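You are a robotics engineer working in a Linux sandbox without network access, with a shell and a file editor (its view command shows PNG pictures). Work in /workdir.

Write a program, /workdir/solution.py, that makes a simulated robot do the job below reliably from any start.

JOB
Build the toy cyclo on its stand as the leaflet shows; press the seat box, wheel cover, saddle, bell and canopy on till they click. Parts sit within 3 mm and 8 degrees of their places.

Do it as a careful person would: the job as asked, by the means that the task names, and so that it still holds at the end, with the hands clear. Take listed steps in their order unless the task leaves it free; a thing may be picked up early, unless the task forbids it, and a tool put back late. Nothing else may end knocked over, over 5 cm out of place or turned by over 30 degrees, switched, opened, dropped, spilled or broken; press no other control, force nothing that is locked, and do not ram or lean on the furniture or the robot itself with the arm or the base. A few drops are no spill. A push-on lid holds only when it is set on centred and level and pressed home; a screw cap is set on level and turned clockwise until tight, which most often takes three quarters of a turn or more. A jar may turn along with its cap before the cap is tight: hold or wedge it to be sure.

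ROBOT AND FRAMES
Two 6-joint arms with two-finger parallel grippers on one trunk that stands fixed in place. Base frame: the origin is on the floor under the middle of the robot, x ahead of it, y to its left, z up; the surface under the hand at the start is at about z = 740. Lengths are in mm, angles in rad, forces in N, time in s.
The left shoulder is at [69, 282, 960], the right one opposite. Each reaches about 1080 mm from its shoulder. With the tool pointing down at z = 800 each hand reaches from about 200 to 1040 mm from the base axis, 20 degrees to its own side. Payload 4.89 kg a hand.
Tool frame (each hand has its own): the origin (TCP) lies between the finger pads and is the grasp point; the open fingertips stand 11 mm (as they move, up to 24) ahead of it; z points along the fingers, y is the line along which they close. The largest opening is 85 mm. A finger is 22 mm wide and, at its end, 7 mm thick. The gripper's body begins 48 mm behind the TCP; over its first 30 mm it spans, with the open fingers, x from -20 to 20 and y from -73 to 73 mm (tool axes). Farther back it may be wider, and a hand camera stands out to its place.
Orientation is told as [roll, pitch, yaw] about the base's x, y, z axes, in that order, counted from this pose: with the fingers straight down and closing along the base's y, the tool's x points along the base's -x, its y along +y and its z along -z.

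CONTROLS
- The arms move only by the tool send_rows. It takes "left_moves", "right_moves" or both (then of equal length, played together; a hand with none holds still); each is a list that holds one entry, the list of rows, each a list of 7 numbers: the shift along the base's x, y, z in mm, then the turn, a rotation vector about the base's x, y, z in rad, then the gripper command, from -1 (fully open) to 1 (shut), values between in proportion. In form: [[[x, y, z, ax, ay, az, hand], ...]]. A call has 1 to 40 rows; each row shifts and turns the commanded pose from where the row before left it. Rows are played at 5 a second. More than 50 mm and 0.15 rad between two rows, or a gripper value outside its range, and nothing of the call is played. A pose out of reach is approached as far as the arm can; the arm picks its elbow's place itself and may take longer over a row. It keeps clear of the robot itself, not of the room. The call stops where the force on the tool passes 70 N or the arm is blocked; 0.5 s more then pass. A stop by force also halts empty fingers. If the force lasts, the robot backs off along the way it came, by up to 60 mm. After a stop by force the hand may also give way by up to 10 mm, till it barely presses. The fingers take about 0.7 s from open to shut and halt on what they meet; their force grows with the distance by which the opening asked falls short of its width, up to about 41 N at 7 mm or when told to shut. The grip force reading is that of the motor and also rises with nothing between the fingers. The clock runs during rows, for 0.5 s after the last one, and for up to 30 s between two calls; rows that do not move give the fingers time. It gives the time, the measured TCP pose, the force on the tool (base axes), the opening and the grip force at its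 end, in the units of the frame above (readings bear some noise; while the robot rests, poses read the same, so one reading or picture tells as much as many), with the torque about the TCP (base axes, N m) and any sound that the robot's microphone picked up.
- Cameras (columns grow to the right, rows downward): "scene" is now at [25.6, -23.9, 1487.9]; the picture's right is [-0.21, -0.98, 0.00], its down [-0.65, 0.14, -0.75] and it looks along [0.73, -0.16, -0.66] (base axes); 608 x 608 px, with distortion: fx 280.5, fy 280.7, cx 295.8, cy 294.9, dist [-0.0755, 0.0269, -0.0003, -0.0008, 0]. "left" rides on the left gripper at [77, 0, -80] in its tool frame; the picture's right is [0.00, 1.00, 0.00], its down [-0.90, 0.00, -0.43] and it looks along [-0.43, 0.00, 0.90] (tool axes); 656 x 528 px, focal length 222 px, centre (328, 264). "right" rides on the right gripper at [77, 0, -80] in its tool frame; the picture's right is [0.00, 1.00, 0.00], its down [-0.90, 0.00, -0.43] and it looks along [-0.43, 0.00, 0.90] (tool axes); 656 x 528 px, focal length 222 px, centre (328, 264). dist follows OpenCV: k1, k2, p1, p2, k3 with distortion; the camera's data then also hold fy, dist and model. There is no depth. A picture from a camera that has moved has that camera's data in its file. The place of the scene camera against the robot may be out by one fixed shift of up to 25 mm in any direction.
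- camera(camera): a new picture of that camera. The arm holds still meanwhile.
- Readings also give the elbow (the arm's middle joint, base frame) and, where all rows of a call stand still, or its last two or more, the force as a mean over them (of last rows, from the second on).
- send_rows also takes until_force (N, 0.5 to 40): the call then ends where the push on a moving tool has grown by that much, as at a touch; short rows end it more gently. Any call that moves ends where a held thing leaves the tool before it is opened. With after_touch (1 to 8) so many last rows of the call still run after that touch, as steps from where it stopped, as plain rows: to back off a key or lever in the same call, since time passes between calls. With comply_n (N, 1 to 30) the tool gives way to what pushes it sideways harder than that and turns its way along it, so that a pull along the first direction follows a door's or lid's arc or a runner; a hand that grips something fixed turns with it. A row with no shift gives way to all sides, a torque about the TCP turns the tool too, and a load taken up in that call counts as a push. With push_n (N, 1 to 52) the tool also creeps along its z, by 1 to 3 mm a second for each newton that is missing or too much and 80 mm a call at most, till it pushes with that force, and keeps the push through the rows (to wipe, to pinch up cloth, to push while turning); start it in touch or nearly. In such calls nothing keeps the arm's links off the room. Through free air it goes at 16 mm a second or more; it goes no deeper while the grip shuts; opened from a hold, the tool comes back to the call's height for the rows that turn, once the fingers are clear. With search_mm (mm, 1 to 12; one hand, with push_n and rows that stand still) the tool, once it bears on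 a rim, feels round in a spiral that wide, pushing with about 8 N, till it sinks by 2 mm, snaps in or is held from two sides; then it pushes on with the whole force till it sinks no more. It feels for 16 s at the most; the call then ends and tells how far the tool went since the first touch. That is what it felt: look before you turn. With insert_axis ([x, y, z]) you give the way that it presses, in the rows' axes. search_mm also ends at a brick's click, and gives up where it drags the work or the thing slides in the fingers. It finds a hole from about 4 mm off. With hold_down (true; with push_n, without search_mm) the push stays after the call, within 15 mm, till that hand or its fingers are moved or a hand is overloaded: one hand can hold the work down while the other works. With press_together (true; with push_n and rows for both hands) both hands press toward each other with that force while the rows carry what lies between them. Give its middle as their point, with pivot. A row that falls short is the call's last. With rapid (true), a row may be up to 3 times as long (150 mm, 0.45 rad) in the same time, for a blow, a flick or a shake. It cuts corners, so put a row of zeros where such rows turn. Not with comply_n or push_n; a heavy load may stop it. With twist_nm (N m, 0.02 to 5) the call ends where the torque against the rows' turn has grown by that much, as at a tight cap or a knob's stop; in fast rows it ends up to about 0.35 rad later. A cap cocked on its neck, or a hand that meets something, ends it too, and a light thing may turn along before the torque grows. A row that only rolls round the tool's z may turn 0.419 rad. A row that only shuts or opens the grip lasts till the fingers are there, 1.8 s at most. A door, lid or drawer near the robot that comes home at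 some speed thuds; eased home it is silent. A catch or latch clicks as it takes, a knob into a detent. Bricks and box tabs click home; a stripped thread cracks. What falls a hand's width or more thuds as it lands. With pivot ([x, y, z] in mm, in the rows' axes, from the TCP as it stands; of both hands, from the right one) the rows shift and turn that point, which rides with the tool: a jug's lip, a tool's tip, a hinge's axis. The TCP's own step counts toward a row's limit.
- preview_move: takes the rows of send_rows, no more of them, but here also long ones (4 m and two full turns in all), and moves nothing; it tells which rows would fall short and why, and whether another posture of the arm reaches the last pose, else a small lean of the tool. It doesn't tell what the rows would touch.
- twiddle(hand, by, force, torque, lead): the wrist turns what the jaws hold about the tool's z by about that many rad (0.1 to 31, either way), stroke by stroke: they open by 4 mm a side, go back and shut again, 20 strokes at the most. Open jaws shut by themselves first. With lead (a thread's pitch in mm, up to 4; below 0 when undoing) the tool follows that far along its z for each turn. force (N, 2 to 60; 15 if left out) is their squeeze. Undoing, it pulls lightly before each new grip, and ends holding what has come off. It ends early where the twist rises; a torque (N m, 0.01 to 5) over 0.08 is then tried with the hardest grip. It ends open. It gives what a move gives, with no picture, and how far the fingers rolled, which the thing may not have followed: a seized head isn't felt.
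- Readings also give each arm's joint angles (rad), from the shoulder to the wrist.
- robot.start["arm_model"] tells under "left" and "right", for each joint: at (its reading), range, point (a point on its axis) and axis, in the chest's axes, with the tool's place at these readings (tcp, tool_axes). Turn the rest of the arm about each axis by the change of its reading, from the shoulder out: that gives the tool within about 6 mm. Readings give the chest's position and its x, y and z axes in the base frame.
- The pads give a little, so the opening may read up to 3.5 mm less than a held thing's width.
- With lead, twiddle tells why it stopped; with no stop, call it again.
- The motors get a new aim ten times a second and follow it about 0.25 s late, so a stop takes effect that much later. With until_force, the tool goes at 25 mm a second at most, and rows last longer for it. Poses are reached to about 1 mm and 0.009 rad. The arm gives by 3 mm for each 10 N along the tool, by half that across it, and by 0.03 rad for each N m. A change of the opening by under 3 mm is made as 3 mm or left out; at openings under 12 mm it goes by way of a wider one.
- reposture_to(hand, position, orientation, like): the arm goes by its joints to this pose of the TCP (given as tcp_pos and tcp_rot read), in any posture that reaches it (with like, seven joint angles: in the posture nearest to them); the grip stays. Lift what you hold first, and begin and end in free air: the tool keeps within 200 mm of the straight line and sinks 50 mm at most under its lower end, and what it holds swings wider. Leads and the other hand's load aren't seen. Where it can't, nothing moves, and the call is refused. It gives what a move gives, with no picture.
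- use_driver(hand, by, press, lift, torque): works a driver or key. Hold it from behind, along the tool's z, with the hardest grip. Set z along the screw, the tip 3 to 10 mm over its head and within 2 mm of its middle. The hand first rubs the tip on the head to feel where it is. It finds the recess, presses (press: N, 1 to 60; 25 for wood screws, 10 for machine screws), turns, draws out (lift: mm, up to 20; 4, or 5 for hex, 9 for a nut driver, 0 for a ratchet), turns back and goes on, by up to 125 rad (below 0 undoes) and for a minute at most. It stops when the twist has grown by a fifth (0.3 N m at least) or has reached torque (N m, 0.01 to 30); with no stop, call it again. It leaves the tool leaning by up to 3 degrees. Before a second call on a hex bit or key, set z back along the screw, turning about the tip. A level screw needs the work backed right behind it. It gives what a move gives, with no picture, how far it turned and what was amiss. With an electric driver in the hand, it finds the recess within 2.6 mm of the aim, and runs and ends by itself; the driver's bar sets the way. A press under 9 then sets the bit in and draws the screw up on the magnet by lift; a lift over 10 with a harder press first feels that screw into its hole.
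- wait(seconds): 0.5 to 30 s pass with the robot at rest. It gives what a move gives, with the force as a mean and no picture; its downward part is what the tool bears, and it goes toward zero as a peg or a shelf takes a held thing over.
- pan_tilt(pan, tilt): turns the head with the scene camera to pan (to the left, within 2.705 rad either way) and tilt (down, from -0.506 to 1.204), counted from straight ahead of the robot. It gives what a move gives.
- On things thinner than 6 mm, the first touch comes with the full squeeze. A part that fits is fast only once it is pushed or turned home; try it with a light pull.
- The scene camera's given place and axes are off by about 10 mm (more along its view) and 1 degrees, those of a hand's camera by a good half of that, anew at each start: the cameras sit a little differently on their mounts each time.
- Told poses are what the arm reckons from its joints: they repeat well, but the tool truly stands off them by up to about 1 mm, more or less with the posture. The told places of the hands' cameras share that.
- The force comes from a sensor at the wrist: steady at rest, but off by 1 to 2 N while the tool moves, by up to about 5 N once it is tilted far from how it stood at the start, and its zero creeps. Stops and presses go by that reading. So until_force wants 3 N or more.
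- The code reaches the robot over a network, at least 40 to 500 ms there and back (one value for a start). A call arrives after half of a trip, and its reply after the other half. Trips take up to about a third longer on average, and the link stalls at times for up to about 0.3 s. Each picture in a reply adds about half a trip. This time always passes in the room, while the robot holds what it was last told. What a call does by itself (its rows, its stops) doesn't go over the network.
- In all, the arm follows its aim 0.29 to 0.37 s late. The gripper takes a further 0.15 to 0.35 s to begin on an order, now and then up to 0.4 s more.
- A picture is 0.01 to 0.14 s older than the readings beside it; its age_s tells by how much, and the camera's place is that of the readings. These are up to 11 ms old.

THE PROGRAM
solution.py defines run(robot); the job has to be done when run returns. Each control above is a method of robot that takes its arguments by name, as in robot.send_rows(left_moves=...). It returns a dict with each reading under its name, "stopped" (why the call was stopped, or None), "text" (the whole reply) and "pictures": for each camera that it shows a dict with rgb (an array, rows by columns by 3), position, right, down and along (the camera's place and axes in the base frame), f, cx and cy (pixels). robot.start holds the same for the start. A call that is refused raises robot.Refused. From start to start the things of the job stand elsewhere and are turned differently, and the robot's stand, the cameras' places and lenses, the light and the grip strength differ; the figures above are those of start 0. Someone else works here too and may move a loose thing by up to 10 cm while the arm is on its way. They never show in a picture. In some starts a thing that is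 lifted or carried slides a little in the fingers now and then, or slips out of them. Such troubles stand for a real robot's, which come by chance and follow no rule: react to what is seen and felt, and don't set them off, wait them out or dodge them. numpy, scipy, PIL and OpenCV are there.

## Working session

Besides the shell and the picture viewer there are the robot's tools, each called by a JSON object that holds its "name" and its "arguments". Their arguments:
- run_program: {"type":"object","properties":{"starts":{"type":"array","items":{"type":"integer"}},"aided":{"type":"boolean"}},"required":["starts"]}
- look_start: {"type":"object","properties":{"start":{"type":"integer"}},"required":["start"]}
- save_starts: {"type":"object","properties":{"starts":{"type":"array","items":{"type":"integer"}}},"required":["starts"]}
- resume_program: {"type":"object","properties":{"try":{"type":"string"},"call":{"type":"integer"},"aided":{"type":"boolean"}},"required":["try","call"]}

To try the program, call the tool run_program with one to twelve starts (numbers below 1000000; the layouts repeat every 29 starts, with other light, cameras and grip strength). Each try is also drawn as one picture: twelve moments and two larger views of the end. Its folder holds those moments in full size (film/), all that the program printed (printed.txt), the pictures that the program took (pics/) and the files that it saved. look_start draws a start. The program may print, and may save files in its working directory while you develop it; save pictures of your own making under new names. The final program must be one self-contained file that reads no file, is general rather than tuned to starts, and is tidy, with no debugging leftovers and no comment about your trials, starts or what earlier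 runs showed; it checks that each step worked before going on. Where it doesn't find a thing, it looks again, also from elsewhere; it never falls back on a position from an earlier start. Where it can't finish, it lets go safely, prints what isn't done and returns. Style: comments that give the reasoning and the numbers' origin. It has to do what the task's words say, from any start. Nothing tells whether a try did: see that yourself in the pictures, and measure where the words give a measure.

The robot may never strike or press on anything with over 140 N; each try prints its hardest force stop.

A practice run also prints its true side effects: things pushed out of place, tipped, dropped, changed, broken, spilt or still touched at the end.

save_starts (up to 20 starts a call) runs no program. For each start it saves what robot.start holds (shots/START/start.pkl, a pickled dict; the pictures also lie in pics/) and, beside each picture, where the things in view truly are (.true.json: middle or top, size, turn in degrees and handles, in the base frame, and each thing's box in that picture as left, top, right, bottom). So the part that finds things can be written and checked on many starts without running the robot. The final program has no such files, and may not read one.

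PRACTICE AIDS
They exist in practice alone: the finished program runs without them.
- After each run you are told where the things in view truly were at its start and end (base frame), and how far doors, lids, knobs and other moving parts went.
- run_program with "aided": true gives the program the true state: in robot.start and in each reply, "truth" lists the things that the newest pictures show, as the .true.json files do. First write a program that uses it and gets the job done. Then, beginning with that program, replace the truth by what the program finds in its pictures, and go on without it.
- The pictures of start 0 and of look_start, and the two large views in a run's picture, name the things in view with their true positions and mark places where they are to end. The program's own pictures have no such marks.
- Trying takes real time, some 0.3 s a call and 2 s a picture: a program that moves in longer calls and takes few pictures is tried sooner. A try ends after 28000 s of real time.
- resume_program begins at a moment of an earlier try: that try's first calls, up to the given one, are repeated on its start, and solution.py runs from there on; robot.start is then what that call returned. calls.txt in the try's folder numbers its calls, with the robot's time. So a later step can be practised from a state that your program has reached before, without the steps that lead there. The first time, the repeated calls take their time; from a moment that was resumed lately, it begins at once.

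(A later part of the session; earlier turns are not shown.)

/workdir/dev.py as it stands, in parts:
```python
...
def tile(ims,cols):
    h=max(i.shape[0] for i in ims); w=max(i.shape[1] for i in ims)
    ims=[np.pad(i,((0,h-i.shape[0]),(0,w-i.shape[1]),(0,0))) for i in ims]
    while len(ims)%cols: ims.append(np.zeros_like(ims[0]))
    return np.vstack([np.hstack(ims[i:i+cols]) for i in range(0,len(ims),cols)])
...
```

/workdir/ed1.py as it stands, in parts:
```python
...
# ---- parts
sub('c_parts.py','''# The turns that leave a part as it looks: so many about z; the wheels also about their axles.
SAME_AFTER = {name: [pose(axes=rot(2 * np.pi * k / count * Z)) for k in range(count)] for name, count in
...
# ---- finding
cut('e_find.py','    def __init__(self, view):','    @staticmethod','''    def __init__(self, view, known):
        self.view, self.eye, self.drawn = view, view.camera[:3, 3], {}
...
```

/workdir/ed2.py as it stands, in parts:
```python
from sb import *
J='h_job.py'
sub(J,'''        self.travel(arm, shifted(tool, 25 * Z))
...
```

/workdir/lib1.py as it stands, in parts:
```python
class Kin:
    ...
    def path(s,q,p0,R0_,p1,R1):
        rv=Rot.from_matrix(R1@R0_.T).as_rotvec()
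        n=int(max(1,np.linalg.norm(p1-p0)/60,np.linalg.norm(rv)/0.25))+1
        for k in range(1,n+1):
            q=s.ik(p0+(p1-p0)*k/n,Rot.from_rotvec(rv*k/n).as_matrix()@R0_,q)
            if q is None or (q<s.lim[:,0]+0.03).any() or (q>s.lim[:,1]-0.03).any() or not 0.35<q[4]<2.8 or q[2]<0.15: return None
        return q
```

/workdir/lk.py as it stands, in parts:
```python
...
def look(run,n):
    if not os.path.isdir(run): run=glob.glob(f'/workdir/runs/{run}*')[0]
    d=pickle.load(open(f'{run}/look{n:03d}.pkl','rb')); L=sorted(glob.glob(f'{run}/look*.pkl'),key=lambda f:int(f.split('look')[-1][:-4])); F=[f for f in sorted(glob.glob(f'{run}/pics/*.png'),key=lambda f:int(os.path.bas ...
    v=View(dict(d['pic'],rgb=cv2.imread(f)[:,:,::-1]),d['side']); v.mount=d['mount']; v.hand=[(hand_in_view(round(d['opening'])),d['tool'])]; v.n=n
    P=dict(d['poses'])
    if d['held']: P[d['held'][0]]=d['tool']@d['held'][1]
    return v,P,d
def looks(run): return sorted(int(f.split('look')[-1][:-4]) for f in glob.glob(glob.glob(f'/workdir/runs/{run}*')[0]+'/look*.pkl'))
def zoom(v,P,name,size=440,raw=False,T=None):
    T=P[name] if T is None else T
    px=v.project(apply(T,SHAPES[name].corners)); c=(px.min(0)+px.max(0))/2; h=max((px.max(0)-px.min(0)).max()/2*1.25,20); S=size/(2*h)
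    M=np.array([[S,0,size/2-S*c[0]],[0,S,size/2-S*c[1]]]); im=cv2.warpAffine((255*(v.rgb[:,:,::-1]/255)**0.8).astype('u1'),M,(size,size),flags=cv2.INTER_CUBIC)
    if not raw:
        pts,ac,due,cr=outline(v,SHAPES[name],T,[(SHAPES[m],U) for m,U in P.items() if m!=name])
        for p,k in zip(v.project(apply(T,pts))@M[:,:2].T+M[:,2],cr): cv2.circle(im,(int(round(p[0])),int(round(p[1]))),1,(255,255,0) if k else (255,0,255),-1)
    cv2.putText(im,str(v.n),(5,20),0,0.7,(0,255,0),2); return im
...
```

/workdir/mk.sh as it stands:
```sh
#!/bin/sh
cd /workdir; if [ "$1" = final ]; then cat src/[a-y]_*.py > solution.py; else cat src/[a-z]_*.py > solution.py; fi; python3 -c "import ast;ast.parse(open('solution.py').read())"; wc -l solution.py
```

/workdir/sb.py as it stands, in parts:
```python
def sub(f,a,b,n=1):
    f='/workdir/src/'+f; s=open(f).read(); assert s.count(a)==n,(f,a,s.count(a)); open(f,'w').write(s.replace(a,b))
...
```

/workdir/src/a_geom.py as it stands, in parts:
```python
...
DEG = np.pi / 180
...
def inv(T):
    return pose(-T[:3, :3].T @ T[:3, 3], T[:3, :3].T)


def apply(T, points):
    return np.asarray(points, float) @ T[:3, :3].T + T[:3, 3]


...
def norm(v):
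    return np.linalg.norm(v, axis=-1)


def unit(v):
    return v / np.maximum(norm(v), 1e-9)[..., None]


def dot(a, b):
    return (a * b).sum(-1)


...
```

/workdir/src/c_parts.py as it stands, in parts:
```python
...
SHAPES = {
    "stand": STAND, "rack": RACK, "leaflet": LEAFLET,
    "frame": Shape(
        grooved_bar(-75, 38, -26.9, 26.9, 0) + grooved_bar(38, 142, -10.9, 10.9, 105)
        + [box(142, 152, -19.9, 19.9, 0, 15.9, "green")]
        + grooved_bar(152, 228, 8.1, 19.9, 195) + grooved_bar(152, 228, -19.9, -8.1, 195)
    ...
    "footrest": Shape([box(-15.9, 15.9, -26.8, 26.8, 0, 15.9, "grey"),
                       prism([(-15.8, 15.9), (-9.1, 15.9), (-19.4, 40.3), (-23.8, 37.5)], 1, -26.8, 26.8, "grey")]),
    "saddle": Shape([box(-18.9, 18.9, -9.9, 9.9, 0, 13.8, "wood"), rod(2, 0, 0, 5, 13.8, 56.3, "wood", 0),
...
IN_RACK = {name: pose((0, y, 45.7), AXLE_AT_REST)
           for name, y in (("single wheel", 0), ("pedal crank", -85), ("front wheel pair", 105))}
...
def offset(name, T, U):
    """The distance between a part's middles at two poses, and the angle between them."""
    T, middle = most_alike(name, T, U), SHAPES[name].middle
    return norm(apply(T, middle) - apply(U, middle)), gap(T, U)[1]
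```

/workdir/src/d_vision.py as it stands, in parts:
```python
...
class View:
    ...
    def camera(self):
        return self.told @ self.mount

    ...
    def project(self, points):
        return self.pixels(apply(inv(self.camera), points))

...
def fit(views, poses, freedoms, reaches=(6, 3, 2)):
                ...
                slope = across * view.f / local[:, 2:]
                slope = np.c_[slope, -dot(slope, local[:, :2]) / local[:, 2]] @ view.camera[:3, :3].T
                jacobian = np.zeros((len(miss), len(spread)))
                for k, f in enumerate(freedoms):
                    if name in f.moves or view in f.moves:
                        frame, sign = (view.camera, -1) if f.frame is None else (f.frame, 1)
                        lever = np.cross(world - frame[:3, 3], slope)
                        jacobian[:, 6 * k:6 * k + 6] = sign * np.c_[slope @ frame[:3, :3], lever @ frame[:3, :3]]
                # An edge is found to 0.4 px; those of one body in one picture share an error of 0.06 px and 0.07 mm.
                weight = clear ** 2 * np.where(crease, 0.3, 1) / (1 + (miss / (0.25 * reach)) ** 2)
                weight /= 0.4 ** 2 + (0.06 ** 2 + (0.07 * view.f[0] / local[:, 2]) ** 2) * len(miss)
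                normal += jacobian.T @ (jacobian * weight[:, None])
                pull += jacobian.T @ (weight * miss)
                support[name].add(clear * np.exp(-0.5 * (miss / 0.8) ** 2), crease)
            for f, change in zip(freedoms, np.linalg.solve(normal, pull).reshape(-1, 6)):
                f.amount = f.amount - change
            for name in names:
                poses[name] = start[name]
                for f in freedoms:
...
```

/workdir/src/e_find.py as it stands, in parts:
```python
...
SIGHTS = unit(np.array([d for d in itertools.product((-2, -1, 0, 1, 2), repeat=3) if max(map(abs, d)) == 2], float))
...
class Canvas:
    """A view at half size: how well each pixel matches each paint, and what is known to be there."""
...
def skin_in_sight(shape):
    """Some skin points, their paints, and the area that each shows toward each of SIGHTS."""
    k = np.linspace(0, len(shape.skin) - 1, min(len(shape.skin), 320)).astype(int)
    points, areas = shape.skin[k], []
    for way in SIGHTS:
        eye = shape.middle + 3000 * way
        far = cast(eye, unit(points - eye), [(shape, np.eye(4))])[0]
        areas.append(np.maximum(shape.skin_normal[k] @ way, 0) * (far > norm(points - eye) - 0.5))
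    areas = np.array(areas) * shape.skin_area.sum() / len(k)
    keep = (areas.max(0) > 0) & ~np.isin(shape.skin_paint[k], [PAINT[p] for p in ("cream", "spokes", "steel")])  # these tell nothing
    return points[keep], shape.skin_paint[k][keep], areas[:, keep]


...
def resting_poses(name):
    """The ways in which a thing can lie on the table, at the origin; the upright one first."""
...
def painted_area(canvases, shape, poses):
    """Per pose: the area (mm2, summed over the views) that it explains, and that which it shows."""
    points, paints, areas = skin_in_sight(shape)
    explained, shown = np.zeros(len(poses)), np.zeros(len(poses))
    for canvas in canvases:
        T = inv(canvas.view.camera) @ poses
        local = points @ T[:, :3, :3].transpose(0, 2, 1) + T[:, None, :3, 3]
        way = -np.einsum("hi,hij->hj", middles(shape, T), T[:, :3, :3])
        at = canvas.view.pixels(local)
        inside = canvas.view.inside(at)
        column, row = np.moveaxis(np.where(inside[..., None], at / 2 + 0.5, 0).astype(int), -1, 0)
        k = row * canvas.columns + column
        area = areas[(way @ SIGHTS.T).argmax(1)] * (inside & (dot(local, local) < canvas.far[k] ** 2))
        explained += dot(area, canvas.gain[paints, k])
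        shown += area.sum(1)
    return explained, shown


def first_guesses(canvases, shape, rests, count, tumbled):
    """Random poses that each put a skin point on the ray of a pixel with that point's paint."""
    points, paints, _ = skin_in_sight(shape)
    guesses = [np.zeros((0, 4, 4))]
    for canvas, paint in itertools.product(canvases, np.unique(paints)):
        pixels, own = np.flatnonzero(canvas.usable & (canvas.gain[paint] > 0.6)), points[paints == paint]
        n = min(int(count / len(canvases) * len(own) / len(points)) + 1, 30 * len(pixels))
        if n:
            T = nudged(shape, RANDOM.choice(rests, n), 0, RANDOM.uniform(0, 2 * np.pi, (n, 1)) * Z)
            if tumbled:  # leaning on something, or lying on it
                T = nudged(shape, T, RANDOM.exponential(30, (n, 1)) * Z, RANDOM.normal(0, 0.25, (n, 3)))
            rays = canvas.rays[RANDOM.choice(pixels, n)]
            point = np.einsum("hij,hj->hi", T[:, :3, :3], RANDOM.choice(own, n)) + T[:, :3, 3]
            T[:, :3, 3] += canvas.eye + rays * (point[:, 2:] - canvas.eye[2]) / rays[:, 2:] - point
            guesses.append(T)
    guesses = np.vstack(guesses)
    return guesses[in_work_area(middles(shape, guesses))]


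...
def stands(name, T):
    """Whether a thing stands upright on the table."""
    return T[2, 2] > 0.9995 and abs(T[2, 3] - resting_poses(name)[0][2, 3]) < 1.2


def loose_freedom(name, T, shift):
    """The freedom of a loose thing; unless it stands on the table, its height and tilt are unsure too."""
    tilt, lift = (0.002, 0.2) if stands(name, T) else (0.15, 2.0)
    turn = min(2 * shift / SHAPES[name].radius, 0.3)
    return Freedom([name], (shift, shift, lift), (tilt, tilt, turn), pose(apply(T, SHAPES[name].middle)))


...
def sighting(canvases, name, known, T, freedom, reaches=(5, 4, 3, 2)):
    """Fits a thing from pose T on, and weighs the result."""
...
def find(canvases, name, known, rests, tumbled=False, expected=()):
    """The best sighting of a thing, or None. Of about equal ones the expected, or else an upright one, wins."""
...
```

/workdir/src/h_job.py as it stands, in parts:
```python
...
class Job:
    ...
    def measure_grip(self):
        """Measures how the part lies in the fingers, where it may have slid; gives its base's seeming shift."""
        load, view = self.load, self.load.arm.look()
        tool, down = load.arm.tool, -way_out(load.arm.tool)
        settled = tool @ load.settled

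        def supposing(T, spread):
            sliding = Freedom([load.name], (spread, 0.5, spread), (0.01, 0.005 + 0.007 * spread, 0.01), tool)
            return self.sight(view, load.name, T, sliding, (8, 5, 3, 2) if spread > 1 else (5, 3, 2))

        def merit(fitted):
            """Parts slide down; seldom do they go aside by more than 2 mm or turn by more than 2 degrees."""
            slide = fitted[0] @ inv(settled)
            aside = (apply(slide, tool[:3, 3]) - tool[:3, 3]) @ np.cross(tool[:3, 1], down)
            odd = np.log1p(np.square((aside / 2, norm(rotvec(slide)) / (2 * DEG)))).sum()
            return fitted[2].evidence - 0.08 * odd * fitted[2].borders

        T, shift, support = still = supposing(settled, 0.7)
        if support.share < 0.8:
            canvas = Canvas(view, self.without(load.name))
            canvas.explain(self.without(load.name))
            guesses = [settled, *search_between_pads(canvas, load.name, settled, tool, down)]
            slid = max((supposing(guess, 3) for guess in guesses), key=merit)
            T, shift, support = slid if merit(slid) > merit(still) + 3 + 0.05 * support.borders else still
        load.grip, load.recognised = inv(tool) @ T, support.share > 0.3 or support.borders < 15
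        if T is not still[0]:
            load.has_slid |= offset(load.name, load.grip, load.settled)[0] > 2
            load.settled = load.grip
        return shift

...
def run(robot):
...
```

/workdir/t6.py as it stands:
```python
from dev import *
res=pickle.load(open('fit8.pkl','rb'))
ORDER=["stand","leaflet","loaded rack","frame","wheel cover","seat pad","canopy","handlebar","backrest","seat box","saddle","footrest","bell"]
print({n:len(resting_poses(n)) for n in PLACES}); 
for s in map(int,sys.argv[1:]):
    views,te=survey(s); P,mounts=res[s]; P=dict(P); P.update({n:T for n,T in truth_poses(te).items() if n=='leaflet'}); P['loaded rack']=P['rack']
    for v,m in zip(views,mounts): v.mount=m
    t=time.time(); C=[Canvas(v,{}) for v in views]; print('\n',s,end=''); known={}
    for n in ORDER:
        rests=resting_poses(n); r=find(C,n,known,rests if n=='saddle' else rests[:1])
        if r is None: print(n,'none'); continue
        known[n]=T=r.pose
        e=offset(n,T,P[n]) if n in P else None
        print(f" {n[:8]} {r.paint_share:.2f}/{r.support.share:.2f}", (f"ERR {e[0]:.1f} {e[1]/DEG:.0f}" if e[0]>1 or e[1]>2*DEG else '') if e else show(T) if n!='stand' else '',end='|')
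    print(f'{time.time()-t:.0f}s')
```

```bash
cd /workdir && cp -r src src_v6 && python3 - <<'E'
from sb import *
sub('c_parts.py','[(-15.8, 15.9), (-9.1, 15.9), (-19.4, 40.3), (-23.8, 37.5)]','[(-15.65, 15.9), (-8.95, 15.9), (-19.1, 39.6), (-23.8, 37.8)]')
sub('d_vision.py','0.06 px and 0.07 mm','0.06 px and 0.05 mm'); sub('d_vision.py','(0.07 * view.f[0]','(0.05 * view.f[0]')
sub('h_job.py','support.share > 0.3 or','support.share > 0.25 or')
E
cat > t28.py <<'E'
# review statistics: planned-pose sighting vs search, on the approach pictures of earlier runs
from lk import *
import multiprocessing as mp,re
def one(run):
    D=glob.glob(f'runs/{run}*')[0]; out=[]; L=looks(run)
    for line in open(D+'/printed.txt'):
        m=re.match(r'\[(\d+)\] ([a-z ]+):',line)
        if not m: continue
        n=next((k for k in L if k>int(m[1])),None); name=m[2]
        if n is None or name in IN_RACK: continue
        v,P,d=look(run,n)
        if name not in P or d['held']: continue
        known={k:T for k,T in P.items() if k!=name}; c=[Canvas(v,P)]; T=P[name]
        s=sighting(c,name,known,T,loose_freedom(name,T,5)); f=find(c,name,known,resting_poses(name)[:1] if stands(name,T) else resting_poses(name),not stands(name,T),[T])
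        t=d['truth'].get({'frame':'cyclo frame'}.get(name,name)); e=lambda U:norm(apply(U,SHAPES[name].middle)-t['centre'])
        out.append(f"{run[-2:]} {n:3d} {name:12s} planned {s.paint_share:.2f}/{s.support.share:.2f} a{s.area:.0f} e{s.support.evidence:.0f} err {e(s.pose):.1f} | found {f.paint_share:.2f}/{f.support.share:.2f} a{f.area:.0f} e{f.support.evidence:.0f} err {e(f.pose):.1f} ang {offset(name,f.pose,T)[1]/DEG:.0f}")
    return out
if __name__=='__main__':
    runs=sys.argv[1:] or [os.path.basename(r) for r in sorted(glob.glob('runs/020_*'))]
    with mp.Pool(2) as p: print('\n'.join(sum(p.map(one,runs,1),[])))
E
time python3 t28.py
```

```text
59  32 frame        planned 0.95/0.85 a9138 e277 err 0.2 | found 0.95/0.85 a9138 e277 err 0.2 ang 0
59 111 seat box     planned 0.75/0.59 a3080 e49 err 1.6 | found 0.75/0.59 a3080 e49 err 1.6 ang 0
59 139 wheel cover  planned 0.97/0.81 a3385 e57 err 1.1 | found 0.97/0.81 a3385 e57 err 1.1 ang 0
59 176 footrest     planned 0.59/0.58 a1100 e41 err 0.6 | found 0.59/0.58 a1100 e41 err 0.6 ang 0
59 196 saddle       planned 0.78/0.70 a1495 e60 err 1.2 | found 0.78/0.70 a1495 e60 err 1.2 ang 1
59 212 saddle       planned 0.87/0.85 a1634 e57 err 0.6 | found 0.87/0.85 a1634 e57 err 0.6 ang 0
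59 240 seat pad     planned 0.94/0.91 a2422 e60 err 0.7 | found 0.94/0.91 a2422 e60 err 0.7 ang 0
59 260 handlebar    planned 0.39/0.78 a417 e60 err 0.8 | found 0.39/0.78 a417 e60 err 0.8 ang 0
59 280 bell         planned 0.65/0.74 a213 e20 err 1.6 | found 0.65/0.74 a213 e20 err 1.6 ang 0
59 305 backrest     planned 0.68/0.63 a1757 e38 err 1.3 | found 0.68/0.63 a1757 e38 err 1.3 ang 0
59 326 canopy       planned 0.55/0.98 a1030 e282 err 0.9 | found 0.95/0.98 a1588 e192 err 6.7 ang 180
59 337 canopy       planned 0.61/0.98 a1151 e285 err 0.8 | found 0.92/0.97 a1536 e189 err 6.7 ang 180
59 348 canopy       planned 0.53/0.97 a998 e278 err 0.8 | found 0.53/0.97 a998 e278 err 0.8 ang 0
59 359 canopy       planned 0.58/0.98 a1089 e285 err 0.7 | found 0.58/0.98 a1089 e285 err 0.7 ang 0
60  33 footrest     planned 0.86/0.84 a1831 e51 err 0.6 | found 0.86/0.84 a1831 e51 err 0.6 ang 0
60  50 frame        planned 0.95/0.81 a9111 e263 err 0.4 | found 0.95/0.81 a9111 e263 err 0.4 ang 0
60 129 seat box     planned -0.97/0.01 a-3996 e-72 err 95.6 | found 0.92/0.53 a3616 e13 err 0.8 ang 3
60 140 seat box     planned 0.94/0.59 a3711 e50 err 0.4 | found 0.94/0.59 a3711 e50 err 0.4 ang 0
60 167 wheel cover  planned 0.96/0.79 a3338 e54 err 0.7 | found 0.96/0.79 a3338 e54 err 0.7 ang 0
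60 204 footrest     planned 0.81/0.76 a1511 e77 err 1.2 | found 0.81/0.76 a1511 e77 err 1.2 ang 1
60 271 footrest     planned 0.47/0.49 a1325 e-15 err 5.9 | found 0.45/0.77 a1272 e80 err 0.5 ang 0
60 297 footrest     planned 0.80/0.79 a1494 e78 err 0.3 | found 0.80/0.79 a1494 e78 err 0.3 ang 1
60 316 saddle       planned 0.85/0.72 a1636 e68 err 0.2 | found 0.85/0.72 a1636 e68 err 0.2 ang 1
60 332 saddle       planned 0.85/0.82 a1595 e36 err 1.2 | found 0.85/0.82 a1595 e36 err 1.2 ang 0
60 362 seat pad     planned 0.97/0.90 a2488 e46 err 0.7 | found 0.97/0.90 a2488 e46 err 0.7 ang 0
60 385 handlebar    planned 0.29/0.63 a307 e36 err 0.8 | found 0.29/0.63 a307 e36 err 0.8 ang 0
60 413 bell         planned 0.78/0.88 a267 e27 err 0.7 | found 0.78/0.88 a267 e27 err 0.7 ang 0
60 442 backrest     planned 0.56/0.54 a1436 e32 err 0.5 | found 0.56/0.54 a1436 e32 err 0.5 ang 0
60 463 canopy       planned 0.66/0.98 a1243 e229 err 0.8 | found 0.66/0.98 a1243 e229 err 0.8 ang 0
62  32 frame        planned 0.91/0.86 a8889 e322 err 1.0 | found 0.91/0.86 a8889 e322 err 1.0 ang 0
62 111 seat box     planned 0.98/0.67 a4036 e53 err 0.6 | found 0.98/0.67 a4036 e53 err 0.6 ang 0
62 137 wheel cover  planned 0.92/0.77 a3223 e53 err 0.5 | found 0.92/0.77 a3223 e53 err 0.5 ang 0
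62 175 footrest     planned 0.54/0.62 a1008 e66 err 0.5 | found 0.54/0.62 a1008 e66 err 0.5 ang 0
62 197 saddle       planned 0.61/0.69 a869 e53 err 0.9 | found 0.61/0.69 a869 e53 err 0.9 ang 2
62 213 saddle       planned 0.83/0.90 a1586 e63 err 0.5 | found 0.83/0.90 a1586 e63 err 0.5 ang 0
62 241 seat pad     planned 0.99/0.93 a2561 e60 err 0.8 | found 0.99/0.93 a2561 e60 err 0.8 ang 0
62 261 handlebar    planned 0.46/0.78 a491 e63 err 0.5 | found 0.46/0.78 a491 e63 err 0.5 ang 0
64  32 frame        planned 0.95/0.78 a9149 e240 err 1.0 | found 0.95/0.78 a9149 e240 err 1.0 ang 0
64 112 seat box     planned 0.98/0.67 a4042 e64 err 0.5 | found 0.98/0.67 a4042 e64 err 0.5 ang 0
64 140 wheel cover  planned 0.97/0.83 a3387 e61 err 0.6 | found 0.97/0.83 a3387 e61 err 0.6 ang 0
64 213 wheel cover  planned 1.00/0.86 a3494 e65 err 0.7 | found 1.00/0.86 a3494 e65 err 0.7 ang 0
64 256 wheel cover  planned 0.97/0.85 a3380 e64 err 0.5 | found 0.97/0.85 a3380 e64 err 0.5 ang 0
64 328 wheel cover  planned 1.00/0.88 a3487 e62 err 0.9 | found 1.00/0.88 a3487 e62 err 0.9 ang 0
64 366 wheel cover  planned 0.96/0.85 a3339 e64 err 0.6 | found 0.96/0.85 a3339 e64 err 0.6 ang 0
64 438 wheel cover  planned 0.99/0.87 a3459 e66 err 0.9 | found 0.99/0.87 a3459 e66 err 0.9 ang 0
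64 475 wheel cover  planned 0.97/0.85 a3382 e64 err 0.4 | found 0.97/0.85 a3382 e64 err 0.4 ang 0
67  32 frame        planned 0.93/0.82 a9370 e307 err 1.1 | found 0.93/0.82 a9370 e307 err 1.1 ang 0
67 110 seat box     planned 0.97/0.73 a4025 e62 err 0.3 | found 0.97/0.73 a4025 e62 err 0.3 ang 1
67 145 wheel cover  planned 0.93/0.79 a3231 e56 err 0.5 | found 0.93/0.79 a3231 e56 err 0.5 ang 0
67 221 footrest     planned 0.83/0.68 a2357 e72 err 0.8 | found 0.83/0.68 a2357 e72 err 0.8 ang 1
67 245 saddle       planned 0.84/0.72 a1601 e64 err 1.1 | found 0.84/0.72 a1601 e64 err 1.1 ang 0
67 260 saddle       planned 0.91/0.80 a1752 e87 err 0.5 | found 0.91/0.80 a1752 e87 err 0.5 ang 10
67 263 saddle       planned 0.65/0.71 a937 e53 err 0.5 | found 0.65/0.71 a937 e53 err 0.5 ang 2
67 279 saddle       planned 0.82/0.84 a1551 e36 err 0.3 | found 0.82/0.84 a1551 e36 err 0.3 ang 1
67 308 seat pad     planned 0.98/0.94 a2521 e60 err 0.4 | found 0.98/0.94 a2521 e60 err 0.4 ang 0
67 328 handlebar    planned 0.24/0.75 a259 e54 err 0.6 | found 0.27/0.76 a287 e55 err 0.7 ang 0
67 347 bell         planned 0.73/0.76 a249 e21 err 0.3 | found 0.73/0.76 a249 e21 err 0.3 ang 0
67 373 backrest     planned 0.78/0.73 a1995 e49 err 0.7 | found 0.78/0.73 a1995 e49 err 0.7 ang 0
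67 391 canopy       planned 0.60/0.98 a1125 e257 err 1.0 | found 0.60/0.98 a1125 e257 err 1.0 ang 0
68  32 frame        planned 0.91/0.82 a9191 e297 err 0.9 | found 0.91/0.82 a9191 e297 err 0.9 ang 0
68 111 seat box     planned 0.83/0.55 a3441 e45 err 0.8 | found 0.83/0.55 a3441 e45 err 0.8 ang 0
68 140 wheel cover  planned 0.94/0.82 a3279 e59 err 0.7 | found 0.94/0.82 a3279 e59 err 0.7 ang 0
68 176 footrest     planned 0.78/0.76 a2205 e67 err 0.6 | found 0.78/0.76 a2205 e67 err 0.6 ang 0
real	0m42.483s
user	1m18.545s
sys	0m2.830s
```

```bash
cd /workdir && cat > t29.py <<'E'
from lk import *
ims=[]
for run,n in (('020_start59',326),('020_start60',463),('020_start67',391)):
    v,P,d=look(run,n); known={k:T for k,T in P.items() if k!='canopy'}; c=[Canvas(v,P)]; T=P['canopy']
    s=sighting(c,'canopy',known,T,loose_freedom('canopy',T,5))
    ims.append(zoom(v,P,'canopy',T=s.pose,size=520))
    pts,paints,areas=skin_in_sight(SHAPES['canopy']); way=unit(apply(inv(s.pose),v.camera[:3,3])-SHAPES['canopy'].middle); a=areas[(SIGHTS@way).argmax()]
    at=v.project(apply(s.pose,pts)); col,row=(at/2+0.5).astype(int).T; g=c[0].gain[paints,row*c[0].columns+col]
    print(way); print(np.c_[pts,a,g][a>0].round(1)[::2] if n==326 else '')
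cv2.imwrite('v/a.png',tile(ims,3))
E
rm -f v/a.png; python3 t29.py
```

```text
[-0.26  0.02  0.97]
[[-41.   26.5   5.7  24.9  -0.9]
 [-41.  -18.7   0.4  24.9  -0.7]
 [-41.  -23.7   3.   24.9  -0.8]
 [-41.  -19.2  10.7  24.9  -1. ]
 [-41.   18.    1.   24.9  -0.7]
 [-41.  -18.2  16.   24.9  -1. ]
 [-41.   15.4  14.9  24.9  -1. ]
 [-41.   23.5  14.1  24.9  -1. ]
 [-28.   -7.1  19.1  49.7   1. ]
 [-27.2   1.3  19.1  49.7   1. ]
 [-31.8  23.8  19.1  49.7   1. ]
 [-30.3  12.3  19.1  49.7   1. ]
 [ -8.8  14.4  19.1  49.7   1. ]
 [ -9.   16.4  19.1  49.7   1. ]
 [-15.9  25.2  19.1  49.7   0.6]
 [-15.6  21.5  19.1  49.7   1. ]
 [  3.4 -21.1  19.1  49.7   1. ]
 [  2.2 -11.3  19.1  49.7   0.7]
 [  8.3  22.8  19.1  49.7   1. ]
 [ 24.6 -15.2  19.1  49.7   1. ]
 [ 26.4   6.   19.1  49.7   1. ]
 [ 21.9  10.   19.1  49.7   1. ]
 [ 22.4   4.6  19.1  49.7   1. ]]
[-0.26  0.    0.96]

[-0.27 -0.04  0.96]
```

View /workdir/v/a.png

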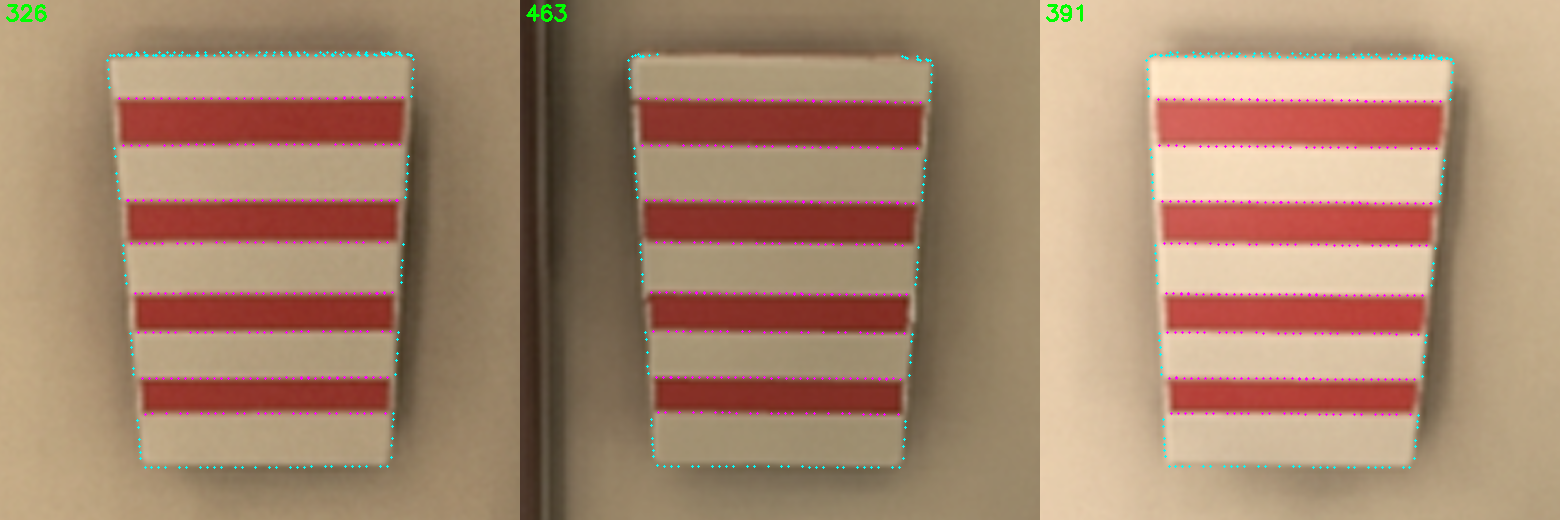

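```bash
cd /workdir && python3 - <<'E'
from sb import *
sub('e_find.py','"""Some skin points, their paints, and the area that each shows toward each of SIGHTS."""','"""Some skin points, their paints and normals, and the area that each shows toward each of SIGHTS."""')
sub('e_find.py','return points[keep], shape.skin_paint[k][keep], areas[:, keep]','return points[keep], shape.skin_paint[k][keep], shape.skin_normal[k][keep], areas[:, keep]')
sub('e_find.py','points, paints, areas = skin_in_sight(shape)','points, paints, normals, areas = skin_in_sight(shape)')
sub('e_find.py','points, paints, _ = skin_in_sight(shape)','points, paints, *_ = skin_in_sight(shape)')
sub('e_find.py','''        area = areas[(way @ SIGHTS.T).argmax(1)] * (inside & (dot(local, local) < canvas.far[k] ** 2))
''','''        facing = way @ normals.T > dot(points - shape.middle, normals)
        area = areas[(way @ SIGHTS.T).argmax(1)] * (inside & facing & (dot(local, local) < canvas.far[k] ** 2))
''')
E
python3 t28.py | grep -E "canopy|handlebar|bell|ang [1-9][0-9]"; python3 t6.py 29 32 34 36 37 2>&1 | cut -c1-600
```

```text
59 260 handlebar    planned 0.39/0.78 a417 e60 err 0.8 | found 0.39/0.78 a417 e60 err 0.8 ang 0
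59 280 bell         planned 0.66/0.74 a208 e20 err 1.6 | found 0.66/0.74 a208 e20 err 1.6 ang 0
59 326 canopy       planned 0.55/0.98 a1030 e282 err 0.9 | found 0.95/0.98 a1588 e193 err 6.7 ang 180
59 337 canopy       planned 0.61/0.98 a1151 e285 err 0.8 | found 0.92/0.97 a1536 e189 err 6.7 ang 180
59 348 canopy       planned 0.53/0.97 a998 e278 err 0.8 | found 0.90/0.96 a1508 e184 err 6.6 ang 180
59 359 canopy       planned 0.58/0.98 a1089 e285 err 0.7 | found 0.92/0.97 a1401 e192 err 6.5 ang 180
60 385 handlebar    planned 0.29/0.63 a307 e36 err 0.8 | found 0.29/0.63 a307 e36 err 0.8 ang 0
60 413 bell         planned 0.79/0.88 a266 e27 err 0.7 | found 0.86/0.88 a293 e27 err 0.9 ang 0
60 463 canopy       planned 0.66/0.98 a1243 e229 err 0.8 | found 0.66/0.98 a1243 e268 err 0.7 ang 0
62 261 handlebar    planned 0.46/0.78 a491 e63 err 0.5 | found 0.46/0.78 a491 e63 err 0.5 ang 0
67 260 saddle       planned 0.91/0.80 a1752 e87 err 0.5 | found 0.91/0.80 a1752 e87 err 0.5 ang 10
67 328 handlebar    planned 0.24/0.75 a259 e54 err 0.6 | found 0.27/0.76 a287 e55 err 0.7 ang 0
67 347 bell         planned 0.73/0.76 a249 e21 err 0.3 | found 0.73/0.76 a249 e21 err 0.3 ang 0
67 391 canopy       planned 0.60/0.98 a1125 e257 err 1.0 | found 0.60/0.98 a1125 e257 err 1.0 ang 0
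{'frame': 6, 'front wheel pair': 2, 'pedal crank': 5, 'single wheel': 2, 'seat box': 7, 'wheel cover': 3, 'footrest': 6, 'saddle': 6, 'seat pad': 3, 'handlebar': 4, 'bell': 3, 'backrest': 6, 'canopy': 6}

 29 stand 0.87/0.72 | leaflet 0.59/0.60 ERR 2.7 1| loaded r 0.54/0.67 | frame 0.87/0.73 | wheel co 0.88/0.73 | seat pad 0.93/0.92 | canopy 0.66/0.76 | handleba 0.51/0.77 | backrest 0.84/0.75 | seat box 0.96/0.77 | saddle 0.84/0.65 [ 689.7 -564.6  753.4] [ 90.2 -10.3 111.1]| footrest 0.72/0.82 | bell 0.66/0.79 |35s

 32 stand 0.89/0.82 | leaflet 0.57/0.68 ERR 3.0 1| loaded r 0.60/0.74 | frame 0.89/0.82 | wheel co 0.92/0.76 | seat pad 0.95/0.95 | canopy 0.83/0.92 | handleba 0.46/0.76 | backrest 0.86/0.77 | seat box 0.94/0.80 | saddle 0.83/0.73 [ 582.8 -241.   752.6] [ 89.7 -10.1 -18.6]| footrest 0.49/0.84 | bell 0.67/0.87 |33s

 34 stand 0.89/0.77 | leaflet 0.47/0.66 ERR 4.0 0| loaded r 0.60/0.74 | frame 0.90/0.72 | wheel co 0.93/0.78 | seat pad 0.93/0.94 | canopy 0.87/0.88 | handleba 0.45/0.77 | backrest 0.87/0.72 | seat box 0.88/0.60 | saddle 0.80/0.69 [ 793.5 -382.7  753.1] [ 89.8 -10.1  -3.1]| footrest 0.66/0.83 | bell 0.70/0.82 |30s

 36 stand 0.90/0.79 | leaflet 0.52/0.62 ERR 2.1 1| loaded r 0.53/0.71 | frame 0.82/0.69 | wheel co 0.94/0.73 | seat pad 0.90/0.83 | canopy 0.69/0.83 | handleba 0.37/0.68 | backrest 0.86/0.73 | seat box 0.90/0.79 | saddle 0.83/0.66 [ 600.1 -169.5  753.2] [ 89.6 -10.4 144.4]| footrest 0.54/0.74 | bell 0.42/0.82 |30s

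 37 stand 0.91/0.87 | leaflet 0.58/0.68 ERR 1.4 1| loaded r 0.58/0.78 | frame 0.88/0.84 | wheel co 0.93/0.76 | seat pad 0.94/0.95 | canopy 0.84/0.92 | handleba 0.51/0.79 | backrest 0.87/0.83 | seat box 0.91/0.73 | saddle 0.76/0.85 [ 992.3 -323.7  753. ] [ 90.   -9.  -82.8]| footrest 0.64/0.84 | bell 0.69/0.89 |28s
```

```bash
cd /workdir && time python3 t26.py 2>&1 | cut -c1-200
```

```text
32 314 bell             #1 err [-3.4  7.5  4.7]   tilt 0.3/2      UNREC 0.16/-7 0.14/-8 0.26/-5 0.24/-5 0.17/-7 0.45/2 of 27
32 317 bell             #2 err [-0.8  2.7 -6. ]   tilt 1.0/2 SLID  0.13/-8 0.17/-7 0.45/1 0.65/9 0.53/4 0.52/4 of 31
32 319 bell             #3 err [-1.   3.  -5.1]   tilt 1.5/3       0.37/-1 0.41/0 0.47/3 0.16/-10 0.24/-5 0.27/-5 of 41
36 307 bell             #1 err [-1.8  1.1  1.3]   tilt 0.1/0       0.85/14 of 32
51 170 wheel cover      #1 err [ 0.9 -1.  -2.2]   tilt 0.9/1 SLID  0.15/-35 0.72/50 0.74/53 0.72/49 0.74/53 0.74/52 of 137
51 173 wheel cover      #2 err [ 1.3 -1.2 -2.5]   tilt 0.1/2       0.75/57 0.74/57 0.75/57 0.75/57 0.75/57 0.74/56 of 139
60 211 footrest         #1 err [-0.5 -0.2  1.6]   tilt 0.7/3       0.81/20 of 76
60 214 footrest         #2 err [-0.2 -0.5  1.7]   tilt 3.5/7       0.94/33 of 81
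60 216 footrest         #3 err [-0.1  0.1  1.1]   tilt 0.5/3       0.92/32 of 81
60 221 footrest         #4 err [-0.2  0.7  0.7]   tilt 0.2/3       0.95/34 of 81
60 224 footrest         #5 err [-0.2  1.2  1.1]   tilt 0.3/3       0.93/32 of 81
60 229 footrest         #6 err [0.  0.7 0.9]      tilt 0.1/4       0.91/30 of 80
60 232 footrest         #7 err [-0.5  0.9  1.2]   tilt 0.1/4       0.93/32 of 81
60 237 footrest         #8 err [-0.2  0.9  1.2]   tilt 0.5/4       0.93/32 of 81
60 240 footrest         #9 err [0.1 0.7 1.3]      tilt 0.1/4       0.92/31 of 81
60 245 footrest         #10 err [-0.1  0.7  0.9]   tilt 0.1/5       0.81/21 of 82
60 248 footrest         #11 err [-0.1  0.6  1.4]   tilt 2.8/7       0.90/28 of 82
60 253 footrest         #12 err [-0.2  0.7  1.3]   tilt 2.8/7       0.93/31 of 82
60 256 footrest         #13 err [0.1 0.  1.7]      tilt 2.8/7       0.95/31 of 81
60 264 footrest         #14 err [-0.4  0.   2.3]   tilt 0.7/8 SLID  0.76/17 0.73/45 0.73/44 0.77/17 0.38/-16 0.49/12 of 82
60 284 footrest         #2 err [ 0.4 -0.8  0.8]   tilt 1.6/1 SLID UNREC 0.27/2 0.18/14 0.01/-29 0.30/-11 0.05/-36 0.10/-5 of 49
60 290 footrest         #3 err [ 1.2 -1.6  2.7]   tilt 1.6/5       0.50/-5 0.48/-3 0.57/-9 0.04/-35 0.23/-40 0.25/-38 of 46
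64 244 single wheel     #1 err [-0.2 -0.6  2.9]   tilt 0.6/14       0.58/14 0.67/18 0.65/16 0.62/15 0.46/5 0.40/0 of 78
64 247 single wheel     #2 err [-0.2  0.2  2.9]   tilt 0.5/13       0.45/3 0.48/5 0.41/1 0.42/2 0.35/-4 0.41/1 of 75
64 464 single wheel     #1 err [ 2.3 -0.8  1.9]   tilt 0.8/14       0.57/14 0.61/17 0.61/17 0.61/17 0.47/6 0.49/7 of 84
64 467 single wheel     #2 err [ 1.8 -0.1  2.5]   tilt 0.1/15       0.43/2 0.46/4 0.46/4 0.46/5 0.37/-2 0.23/-11 of 71
67 232 footrest         #2 err [-0.3  0.4 -0.2]   tilt 8.0/11       0.40/39 0.50/43 0.16/-25 0.04/-41 0.32/-48 0.08/-40 of 79
frame             n  20 rms xy/z/tilt [0.42 0.25 0.33] max [0.7 0.5 0.6]
front wheel pair  n  20 rms xy/z/tilt [0.77 0.44 0.  ] max [1.7 0.9 0. ]
pedal crank       n  20 rms xy/z/tilt [0.73 0.38 0.69] max [1.6 0.8 1.3]
single wheel      n  27 rms xy/z/tilt [0.95 1.06 0.  ] max [2.5 2.9 0. ]
seat box          n  22 rms xy/z/tilt [0.74 0.56 0.42] max [1.2 1.  1. ]
wheel cover       n  30 rms xy/z/tilt [0.86 0.96 0.6 ] max [1.7 2.5 1.9]
footrest          n  38 rms xy/z/tilt [0.81 1.   2.64] max [2.  2.7 7.3]
saddle            n  29 rms xy/z/tilt [0.9  0.65 0.66] max [1.7 1.8 1.8]
seat pad          n  18 rms xy/z/tilt [0.65 0.45 0.42] max [1.3 0.8 0.9]
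handlebar         n  16 rms xy/z/tilt [1.04 0.61 0.44] max [1.6 1.3 0.7]
bell              n  15 rms xy/z/tilt [2.57 2.46 0.75] max [8.2 6.  1.7]
backrest          n  15 rms xy/z/tilt [0.93 0.4  0.47] max [1.4 0.7 0.9]
canopy            n  11 rms xy/z/tilt [0.77 0.48 0.41] max [1.3 0.7 0.8]
real	4m29.737s
user	8m20.442s
sys	0m8.999s
```

```bash
cd /workdir && python3 - <<'E'
from sb import *
sub('e_find.py','"""Some skin points, their paints and normals, and the area that each shows toward each of SIGHTS."""','"""Some skin points, their paints and normals, and their areas where they show toward each of SIGHTS."""')
sub('e_find.py','areas.append(np.maximum(shape.skin_normal[k] @ way, 0) * (far > norm(points - eye) - 0.5))','areas.append(far > norm(points - eye) - 0.5)')
sub('e_find.py','''        facing = way @ normals.T > dot(points - shape.middle, normals)
        area = areas[(way @ SIGHTS.T).argmax(1)] * (inside & facing & (dot(local, local) < canvas.far[k] ** 2))
''','''        distance = np.sqrt(dot(local, local))
        facing = np.maximum(way @ normals.T - dot(points - shape.middle, normals), 0) / distance
        area = areas[(way @ SIGHTS.T).argmax(1)] * facing * (inside & (distance < canvas.far[k]))
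''')
E
python3 t28.py | cut -c1-150; python3 t6.py 29 32 34 36 37 2>&1 | cut -c1-600
```

```text
59  32 frame        planned 0.95/0.85 a8842 e277 err 0.2 | found 0.95/0.85 a8842 e277 err 0.2 ang 0
59 111 seat box     planned 0.73/0.59 a2727 e49 err 1.6 | found 0.73/0.59 a2727 e49 err 1.6 ang 0
59 139 wheel cover  planned 0.99/0.81 a3065 e57 err 1.1 | found 0.99/0.81 a3065 e57 err 1.1 ang 0
59 176 footrest     planned 0.68/0.58 a1102 e41 err 0.6 | found 0.68/0.58 a1102 e41 err 0.6 ang 0
59 196 saddle       planned 0.76/0.70 a1411 e60 err 1.2 | found 0.76/0.70 a1411 e60 err 1.2 ang 1
59 212 saddle       planned 0.88/0.85 a1530 e57 err 0.6 | found 0.88/0.85 a1530 e57 err 0.6 ang 0
59 240 seat pad     planned 0.96/0.91 a2353 e60 err 0.7 | found 0.96/0.91 a2353 e60 err 0.7 ang 0
59 260 handlebar    planned 0.45/0.78 a415 e60 err 0.8 | found 0.45/0.78 a415 e60 err 0.8 ang 0
59 280 bell         planned 0.69/0.74 a200 e20 err 1.6 | found 0.69/0.74 a200 e20 err 1.6 ang 0
59 305 backrest     planned 0.72/0.63 a1500 e38 err 1.3 | found 0.72/0.63 a1500 e38 err 1.3 ang 0
59 326 canopy       planned 0.90/0.98 a1457 e282 err 0.9 | found 0.90/0.98 a1457 e282 err 0.9 ang 0
59 337 canopy       planned 0.91/0.98 a1474 e285 err 0.8 | found 0.91/0.98 a1474 e285 err 0.8 ang 0
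59 348 canopy       planned 0.90/0.97 a1446 e278 err 0.8 | found 0.90/0.97 a1446 e278 err 0.8 ang 0
59 359 canopy       planned 0.93/0.98 a1514 e285 err 0.7 | found 0.93/0.98 a1514 e285 err 0.7 ang 0
60  33 footrest     planned 0.86/0.84 a1818 e51 err 0.6 | found 0.86/0.84 a1818 e51 err 0.6 ang 0
60  50 frame        planned 0.94/0.81 a8729 e263 err 0.4 | found 0.94/0.81 a8729 e263 err 0.4 ang 0
60 129 seat box     planned -0.97/0.01 a-3673 e-72 err 95.6 | found 0.97/0.53 a3464 e13 err 0.8 ang 3
60 140 seat box     planned 0.96/0.59 a3499 e50 err 0.4 | found 0.96/0.59 a3499 e50 err 0.4 ang 0
60 167 wheel cover  planned 0.96/0.79 a3068 e54 err 0.7 | found 0.96/0.79 a3068 e54 err 0.7 ang 0
60 204 footrest     planned 0.82/0.76 a1345 e77 err 1.2 | found 0.82/0.76 a1345 e77 err 1.2 ang 1
60 271 footrest     planned 0.47/0.49 a1296 e-15 err 5.9 | found 0.47/0.49 a1296 e-15 err 5.9 ang 0
60 297 footrest     planned 0.81/0.79 a1334 e78 err 0.3 | found 0.81/0.79 a1334 e78 err 0.3 ang 1
60 316 saddle       planned 0.85/0.72 a1556 e68 err 0.2 | found 0.85/0.72 a1556 e68 err 0.2 ang 1
60 332 saddle       planned 0.86/0.82 a1506 e36 err 1.2 | found 0.86/0.82 a1506 e36 err 1.2 ang 0
60 362 seat pad     planned 0.97/0.90 a2396 e46 err 0.7 | found 0.97/0.90 a2396 e46 err 0.7 ang 0
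60 385 handlebar    planned 0.35/0.63 a333 e36 err 0.8 | found 0.35/0.63 a333 e36 err 0.8 ang 0
60 413 bell         planned 0.82/0.88 a246 e27 err 0.7 | found 0.82/0.88 a246 e27 err 0.7 ang 0
60 442 backrest     planned 0.55/0.54 a1195 e32 err 0.5 | found 0.55/0.54 a1195 e32 err 0.5 ang 0
60 463 canopy       planned 0.95/0.98 a1553 e229 err 0.8 | found 0.96/0.98 a1553 e268 err 0.7 ang 0
62  32 frame        planned 0.90/0.86 a8504 e322 err 1.0 | found 0.90/0.86 a8504 e322 err 1.0 ang 0
62 111 seat box     planned 0.98/0.67 a3689 e53 err 0.6 | found 0.98/0.67 a3689 e53 err 0.6 ang 0
62 137 wheel cover  planned 0.94/0.77 a2977 e53 err 0.5 | found 0.94/0.77 a2977 e53 err 0.5 ang 0
62 175 footrest     planned 0.62/0.62 a1013 e66 err 0.5 | found 0.62/0.62 a1013 e66 err 0.5 ang 0
62 197 saddle       planned 0.65/0.69 a997 e53 err 0.9 | found 0.65/0.69 a997 e53 err 0.9 ang 2
62 213 saddle       planned 0.85/0.90 a1513 e63 err 0.5 | found 0.85/0.90 a1513 e63 err 0.5 ang 0
62 241 seat pad     planned 1.00/0.93 a2438 e60 err 0.8 | found 1.00/0.93 a2438 e60 err 0.8 ang 0
62 261 handlebar    planned 0.50/0.78 a468 e63 err 0.5 | found 0.50/0.78 a468 e63 err 0.5 ang 0
64  32 frame        planned 0.95/0.78 a8835 e240 err 1.0 | found 0.95/0.78 a8835 e240 err 1.0 ang 0
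64 112 seat box     planned 0.98/0.67 a3732 e64 err 0.5 | found 0.98/0.67 a3732 e64 err 0.5 ang 0
64 140 wheel cover  planned 0.99/0.83 a3148 e61 err 0.6 | found 0.99/0.83 a3148 e61 err 0.6 ang 0
64 213 wheel cover  planned 1.00/0.86 a3194 e65 err 0.7 | found 1.00/0.86 a3194 e65 err 0.7 ang 0
64 256 wheel cover  planned 0.97/0.85 a3095 e64 err 0.5 | found 0.97/0.85 a3095 e64 err 0.5 ang 0
64 328 wheel cover  planned 1.00/0.88 a3201 e62 err 0.9 | found 1.00/0.88 a3201 e62 err 0.9 ang 0
64 366 wheel cover  planned 0.97/0.85 a3114 e64 err 0.6 | found 0.97/0.85 a3114 e64 err 0.6 ang 0
64 438 wheel cover  planned 0.99/0.87 a3182 e66 err 0.9 | found 0.99/0.87 a3182 e66 err 0.9 ang 0
64 475 wheel cover  planned 0.97/0.85 a3106 e64 err 0.4 | found 0.97/0.85 a3106 e64 err 0.4 ang 0
67  32 frame        planned 0.92/0.82 a8808 e307 err 1.1 | found 0.92/0.82 a8808 e307 err 1.1 ang 0
67 110 seat box     planned 0.98/0.73 a3728 e62 err 0.3 | found 0.98/0.73 a3728 e62 err 0.3 ang 1
67 145 wheel cover  planned 0.93/0.79 a2957 e56 err 0.5 | found 0.93/0.79 a2957 e56 err 0.5 ang 0
67 221 footrest     planned 0.85/0.68 a2347 e72 err 0.8 | found 0.85/0.68 a2347 e72 err 0.8 ang 1
67 245 saddle       planned 0.85/0.72 a1589 e64 err 1.1 | found 0.85/0.72 a1589 e64 err 1.1 ang 0
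67 260 saddle       planned 0.91/0.80 a1659 e87 err 0.5 | found 0.91/0.80 a1659 e87 err 0.5 ang 10
67 263 saddle       planned 0.68/0.71 a1047 e53 err 0.5 | found 0.68/0.71 a1047 e53 err 0.5 ang 2
67 279 saddle       planned 0.83/0.84 a1455 e36 err 0.3 | found 0.83/0.84 a1455 e36 err 0.3 ang 1
67 308 seat pad     planned 0.99/0.94 a2417 e60 err 0.4 | found 0.99/0.94 a2417 e60 err 0.4 ang 0
67 328 handlebar    planned 0.29/0.75 a276 e54 err 0.6 | found 0.33/0.76 a311 e55 err 0.7 ang 0
67 347 bell         planned 0.76/0.76 a227 e21 err 0.3 | found 0.81/0.78 a240 e23 err 0.4 ang 0
67 373 backrest     planned 0.80/0.73 a1746 e49 err 0.7 | found 0.80/0.73 a1746 e49 err 0.7 ang 0
67 391 canopy       planned 0.96/0.98 a1558 e257 err 1.0 | found 0.96/0.98 a1558 e257 err 1.0 ang 0
68  32 frame        planned 0.92/0.82 a8763 e297 err 0.9 | found 0.92/0.82 a8763 e297 err 0.9 ang 0
68 111 seat box     planned 0.85/0.55 a3205 e45 err 0.8 | found 0.85/0.55 a3205 e45 err 0.8 ang 0
68 140 wheel cover  planned 0.96/0.82 a3055 e59 err 0.7 | found 0.96/0.82 a3055 e59 err 0.7 ang 0
68 176 footrest     planned 0.81/0.76 a2274 e67 err 0.6 | found 0.81/0.76 a2274 e67 err 0.6 ang 0
{'frame': 6, 'front wheel pair': 2, 'pedal crank': 5, 'single wheel': 2, 'seat box': 7, 'wheel cover': 3, 'footrest': 6, 'saddle': 6, 'seat pad': 3, 'handlebar': 4, 'bell': 3, 'backrest': 6, 'canopy': 6}

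 29 stand 0.88/0.72 | leaflet 0.59/0.59 ERR 2.7 1| loaded r 0.52/0.67 | frame 0.88/0.73 | wheel co 0.89/0.73 | seat pad 0.94/0.92 | canopy 0.68/0.76 | handleba 0.53/0.77 | backrest 0.85/0.75 | seat box 0.96/0.77 | saddle 0.85/0.64 [ 689.7 -564.7  753.4] [ 90.1 -10.5 111.1]| footrest 0.74/0.82 | bell 0.70/0.82 |27s

 32 stand 0.90/0.82 | leaflet 0.57/0.68 ERR 3.0 1| loaded r 0.61/0.74 | frame 0.89/0.82 | wheel co 0.93/0.76 | seat pad 0.95/0.95 | canopy 0.87/0.92 | handleba 0.50/0.76 | backrest 0.89/0.77 | seat box 0.94/0.80 | saddle 0.83/0.73 [ 582.8 -241.   752.6] [ 89.7 -10.1 -18.6]| footrest 0.52/0.84 | bell 0.69/0.86 |29s

 34 stand 0.90/0.77 | leaflet 0.48/0.66 ERR 4.0 0| loaded r 0.62/0.74 | frame 0.90/0.72 | wheel co 0.94/0.78 | seat pad 0.93/0.94 | canopy 0.88/0.88 | handleba 0.51/0.77 | backrest 0.88/0.72 | seat box 0.88/0.60 | saddle 0.80/0.70 [ 793.5 -382.7  753.1] [ 89.8 -10.1  -3.1]| footrest 0.69/0.83 | bell 0.70/0.83 |30s

 36 stand 0.91/0.79 | leaflet 0.52/0.62 ERR 2.1 1| loaded r 0.52/0.71 | frame 0.83/0.69 | wheel co 0.94/0.73 | seat pad 0.90/0.83 | canopy 0.74/0.83 | handleba 0.39/0.67 | backrest 0.87/0.73 | seat box 0.91/0.79 | saddle 0.84/0.65 [ 600.1 -169.5  753.2] [ 89.6 -10.5 144.4]| footrest 0.57/0.74 | bell 0.43/0.83 |28s

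 37 stand 0.92/0.87 | leaflet 0.57/0.68 ERR 1.4 1| loaded r 0.58/0.78 | frame 0.89/0.84 | wheel co 0.94/0.75 | seat pad 0.94/0.95 | canopy 0.86/0.92 | handleba 0.54/0.79 | backrest 0.87/0.83 | seat box 0.92/0.73 | saddle 0.78/0.85 [ 992.3 -323.7  753. ] [ 90.   -9.  -82.8]| footrest 0.68/0.84 | bell 0.69/0.89 |28s
```

```bash
cd /workdir && ./mk.sh
```

```text
2104 solution.py
```

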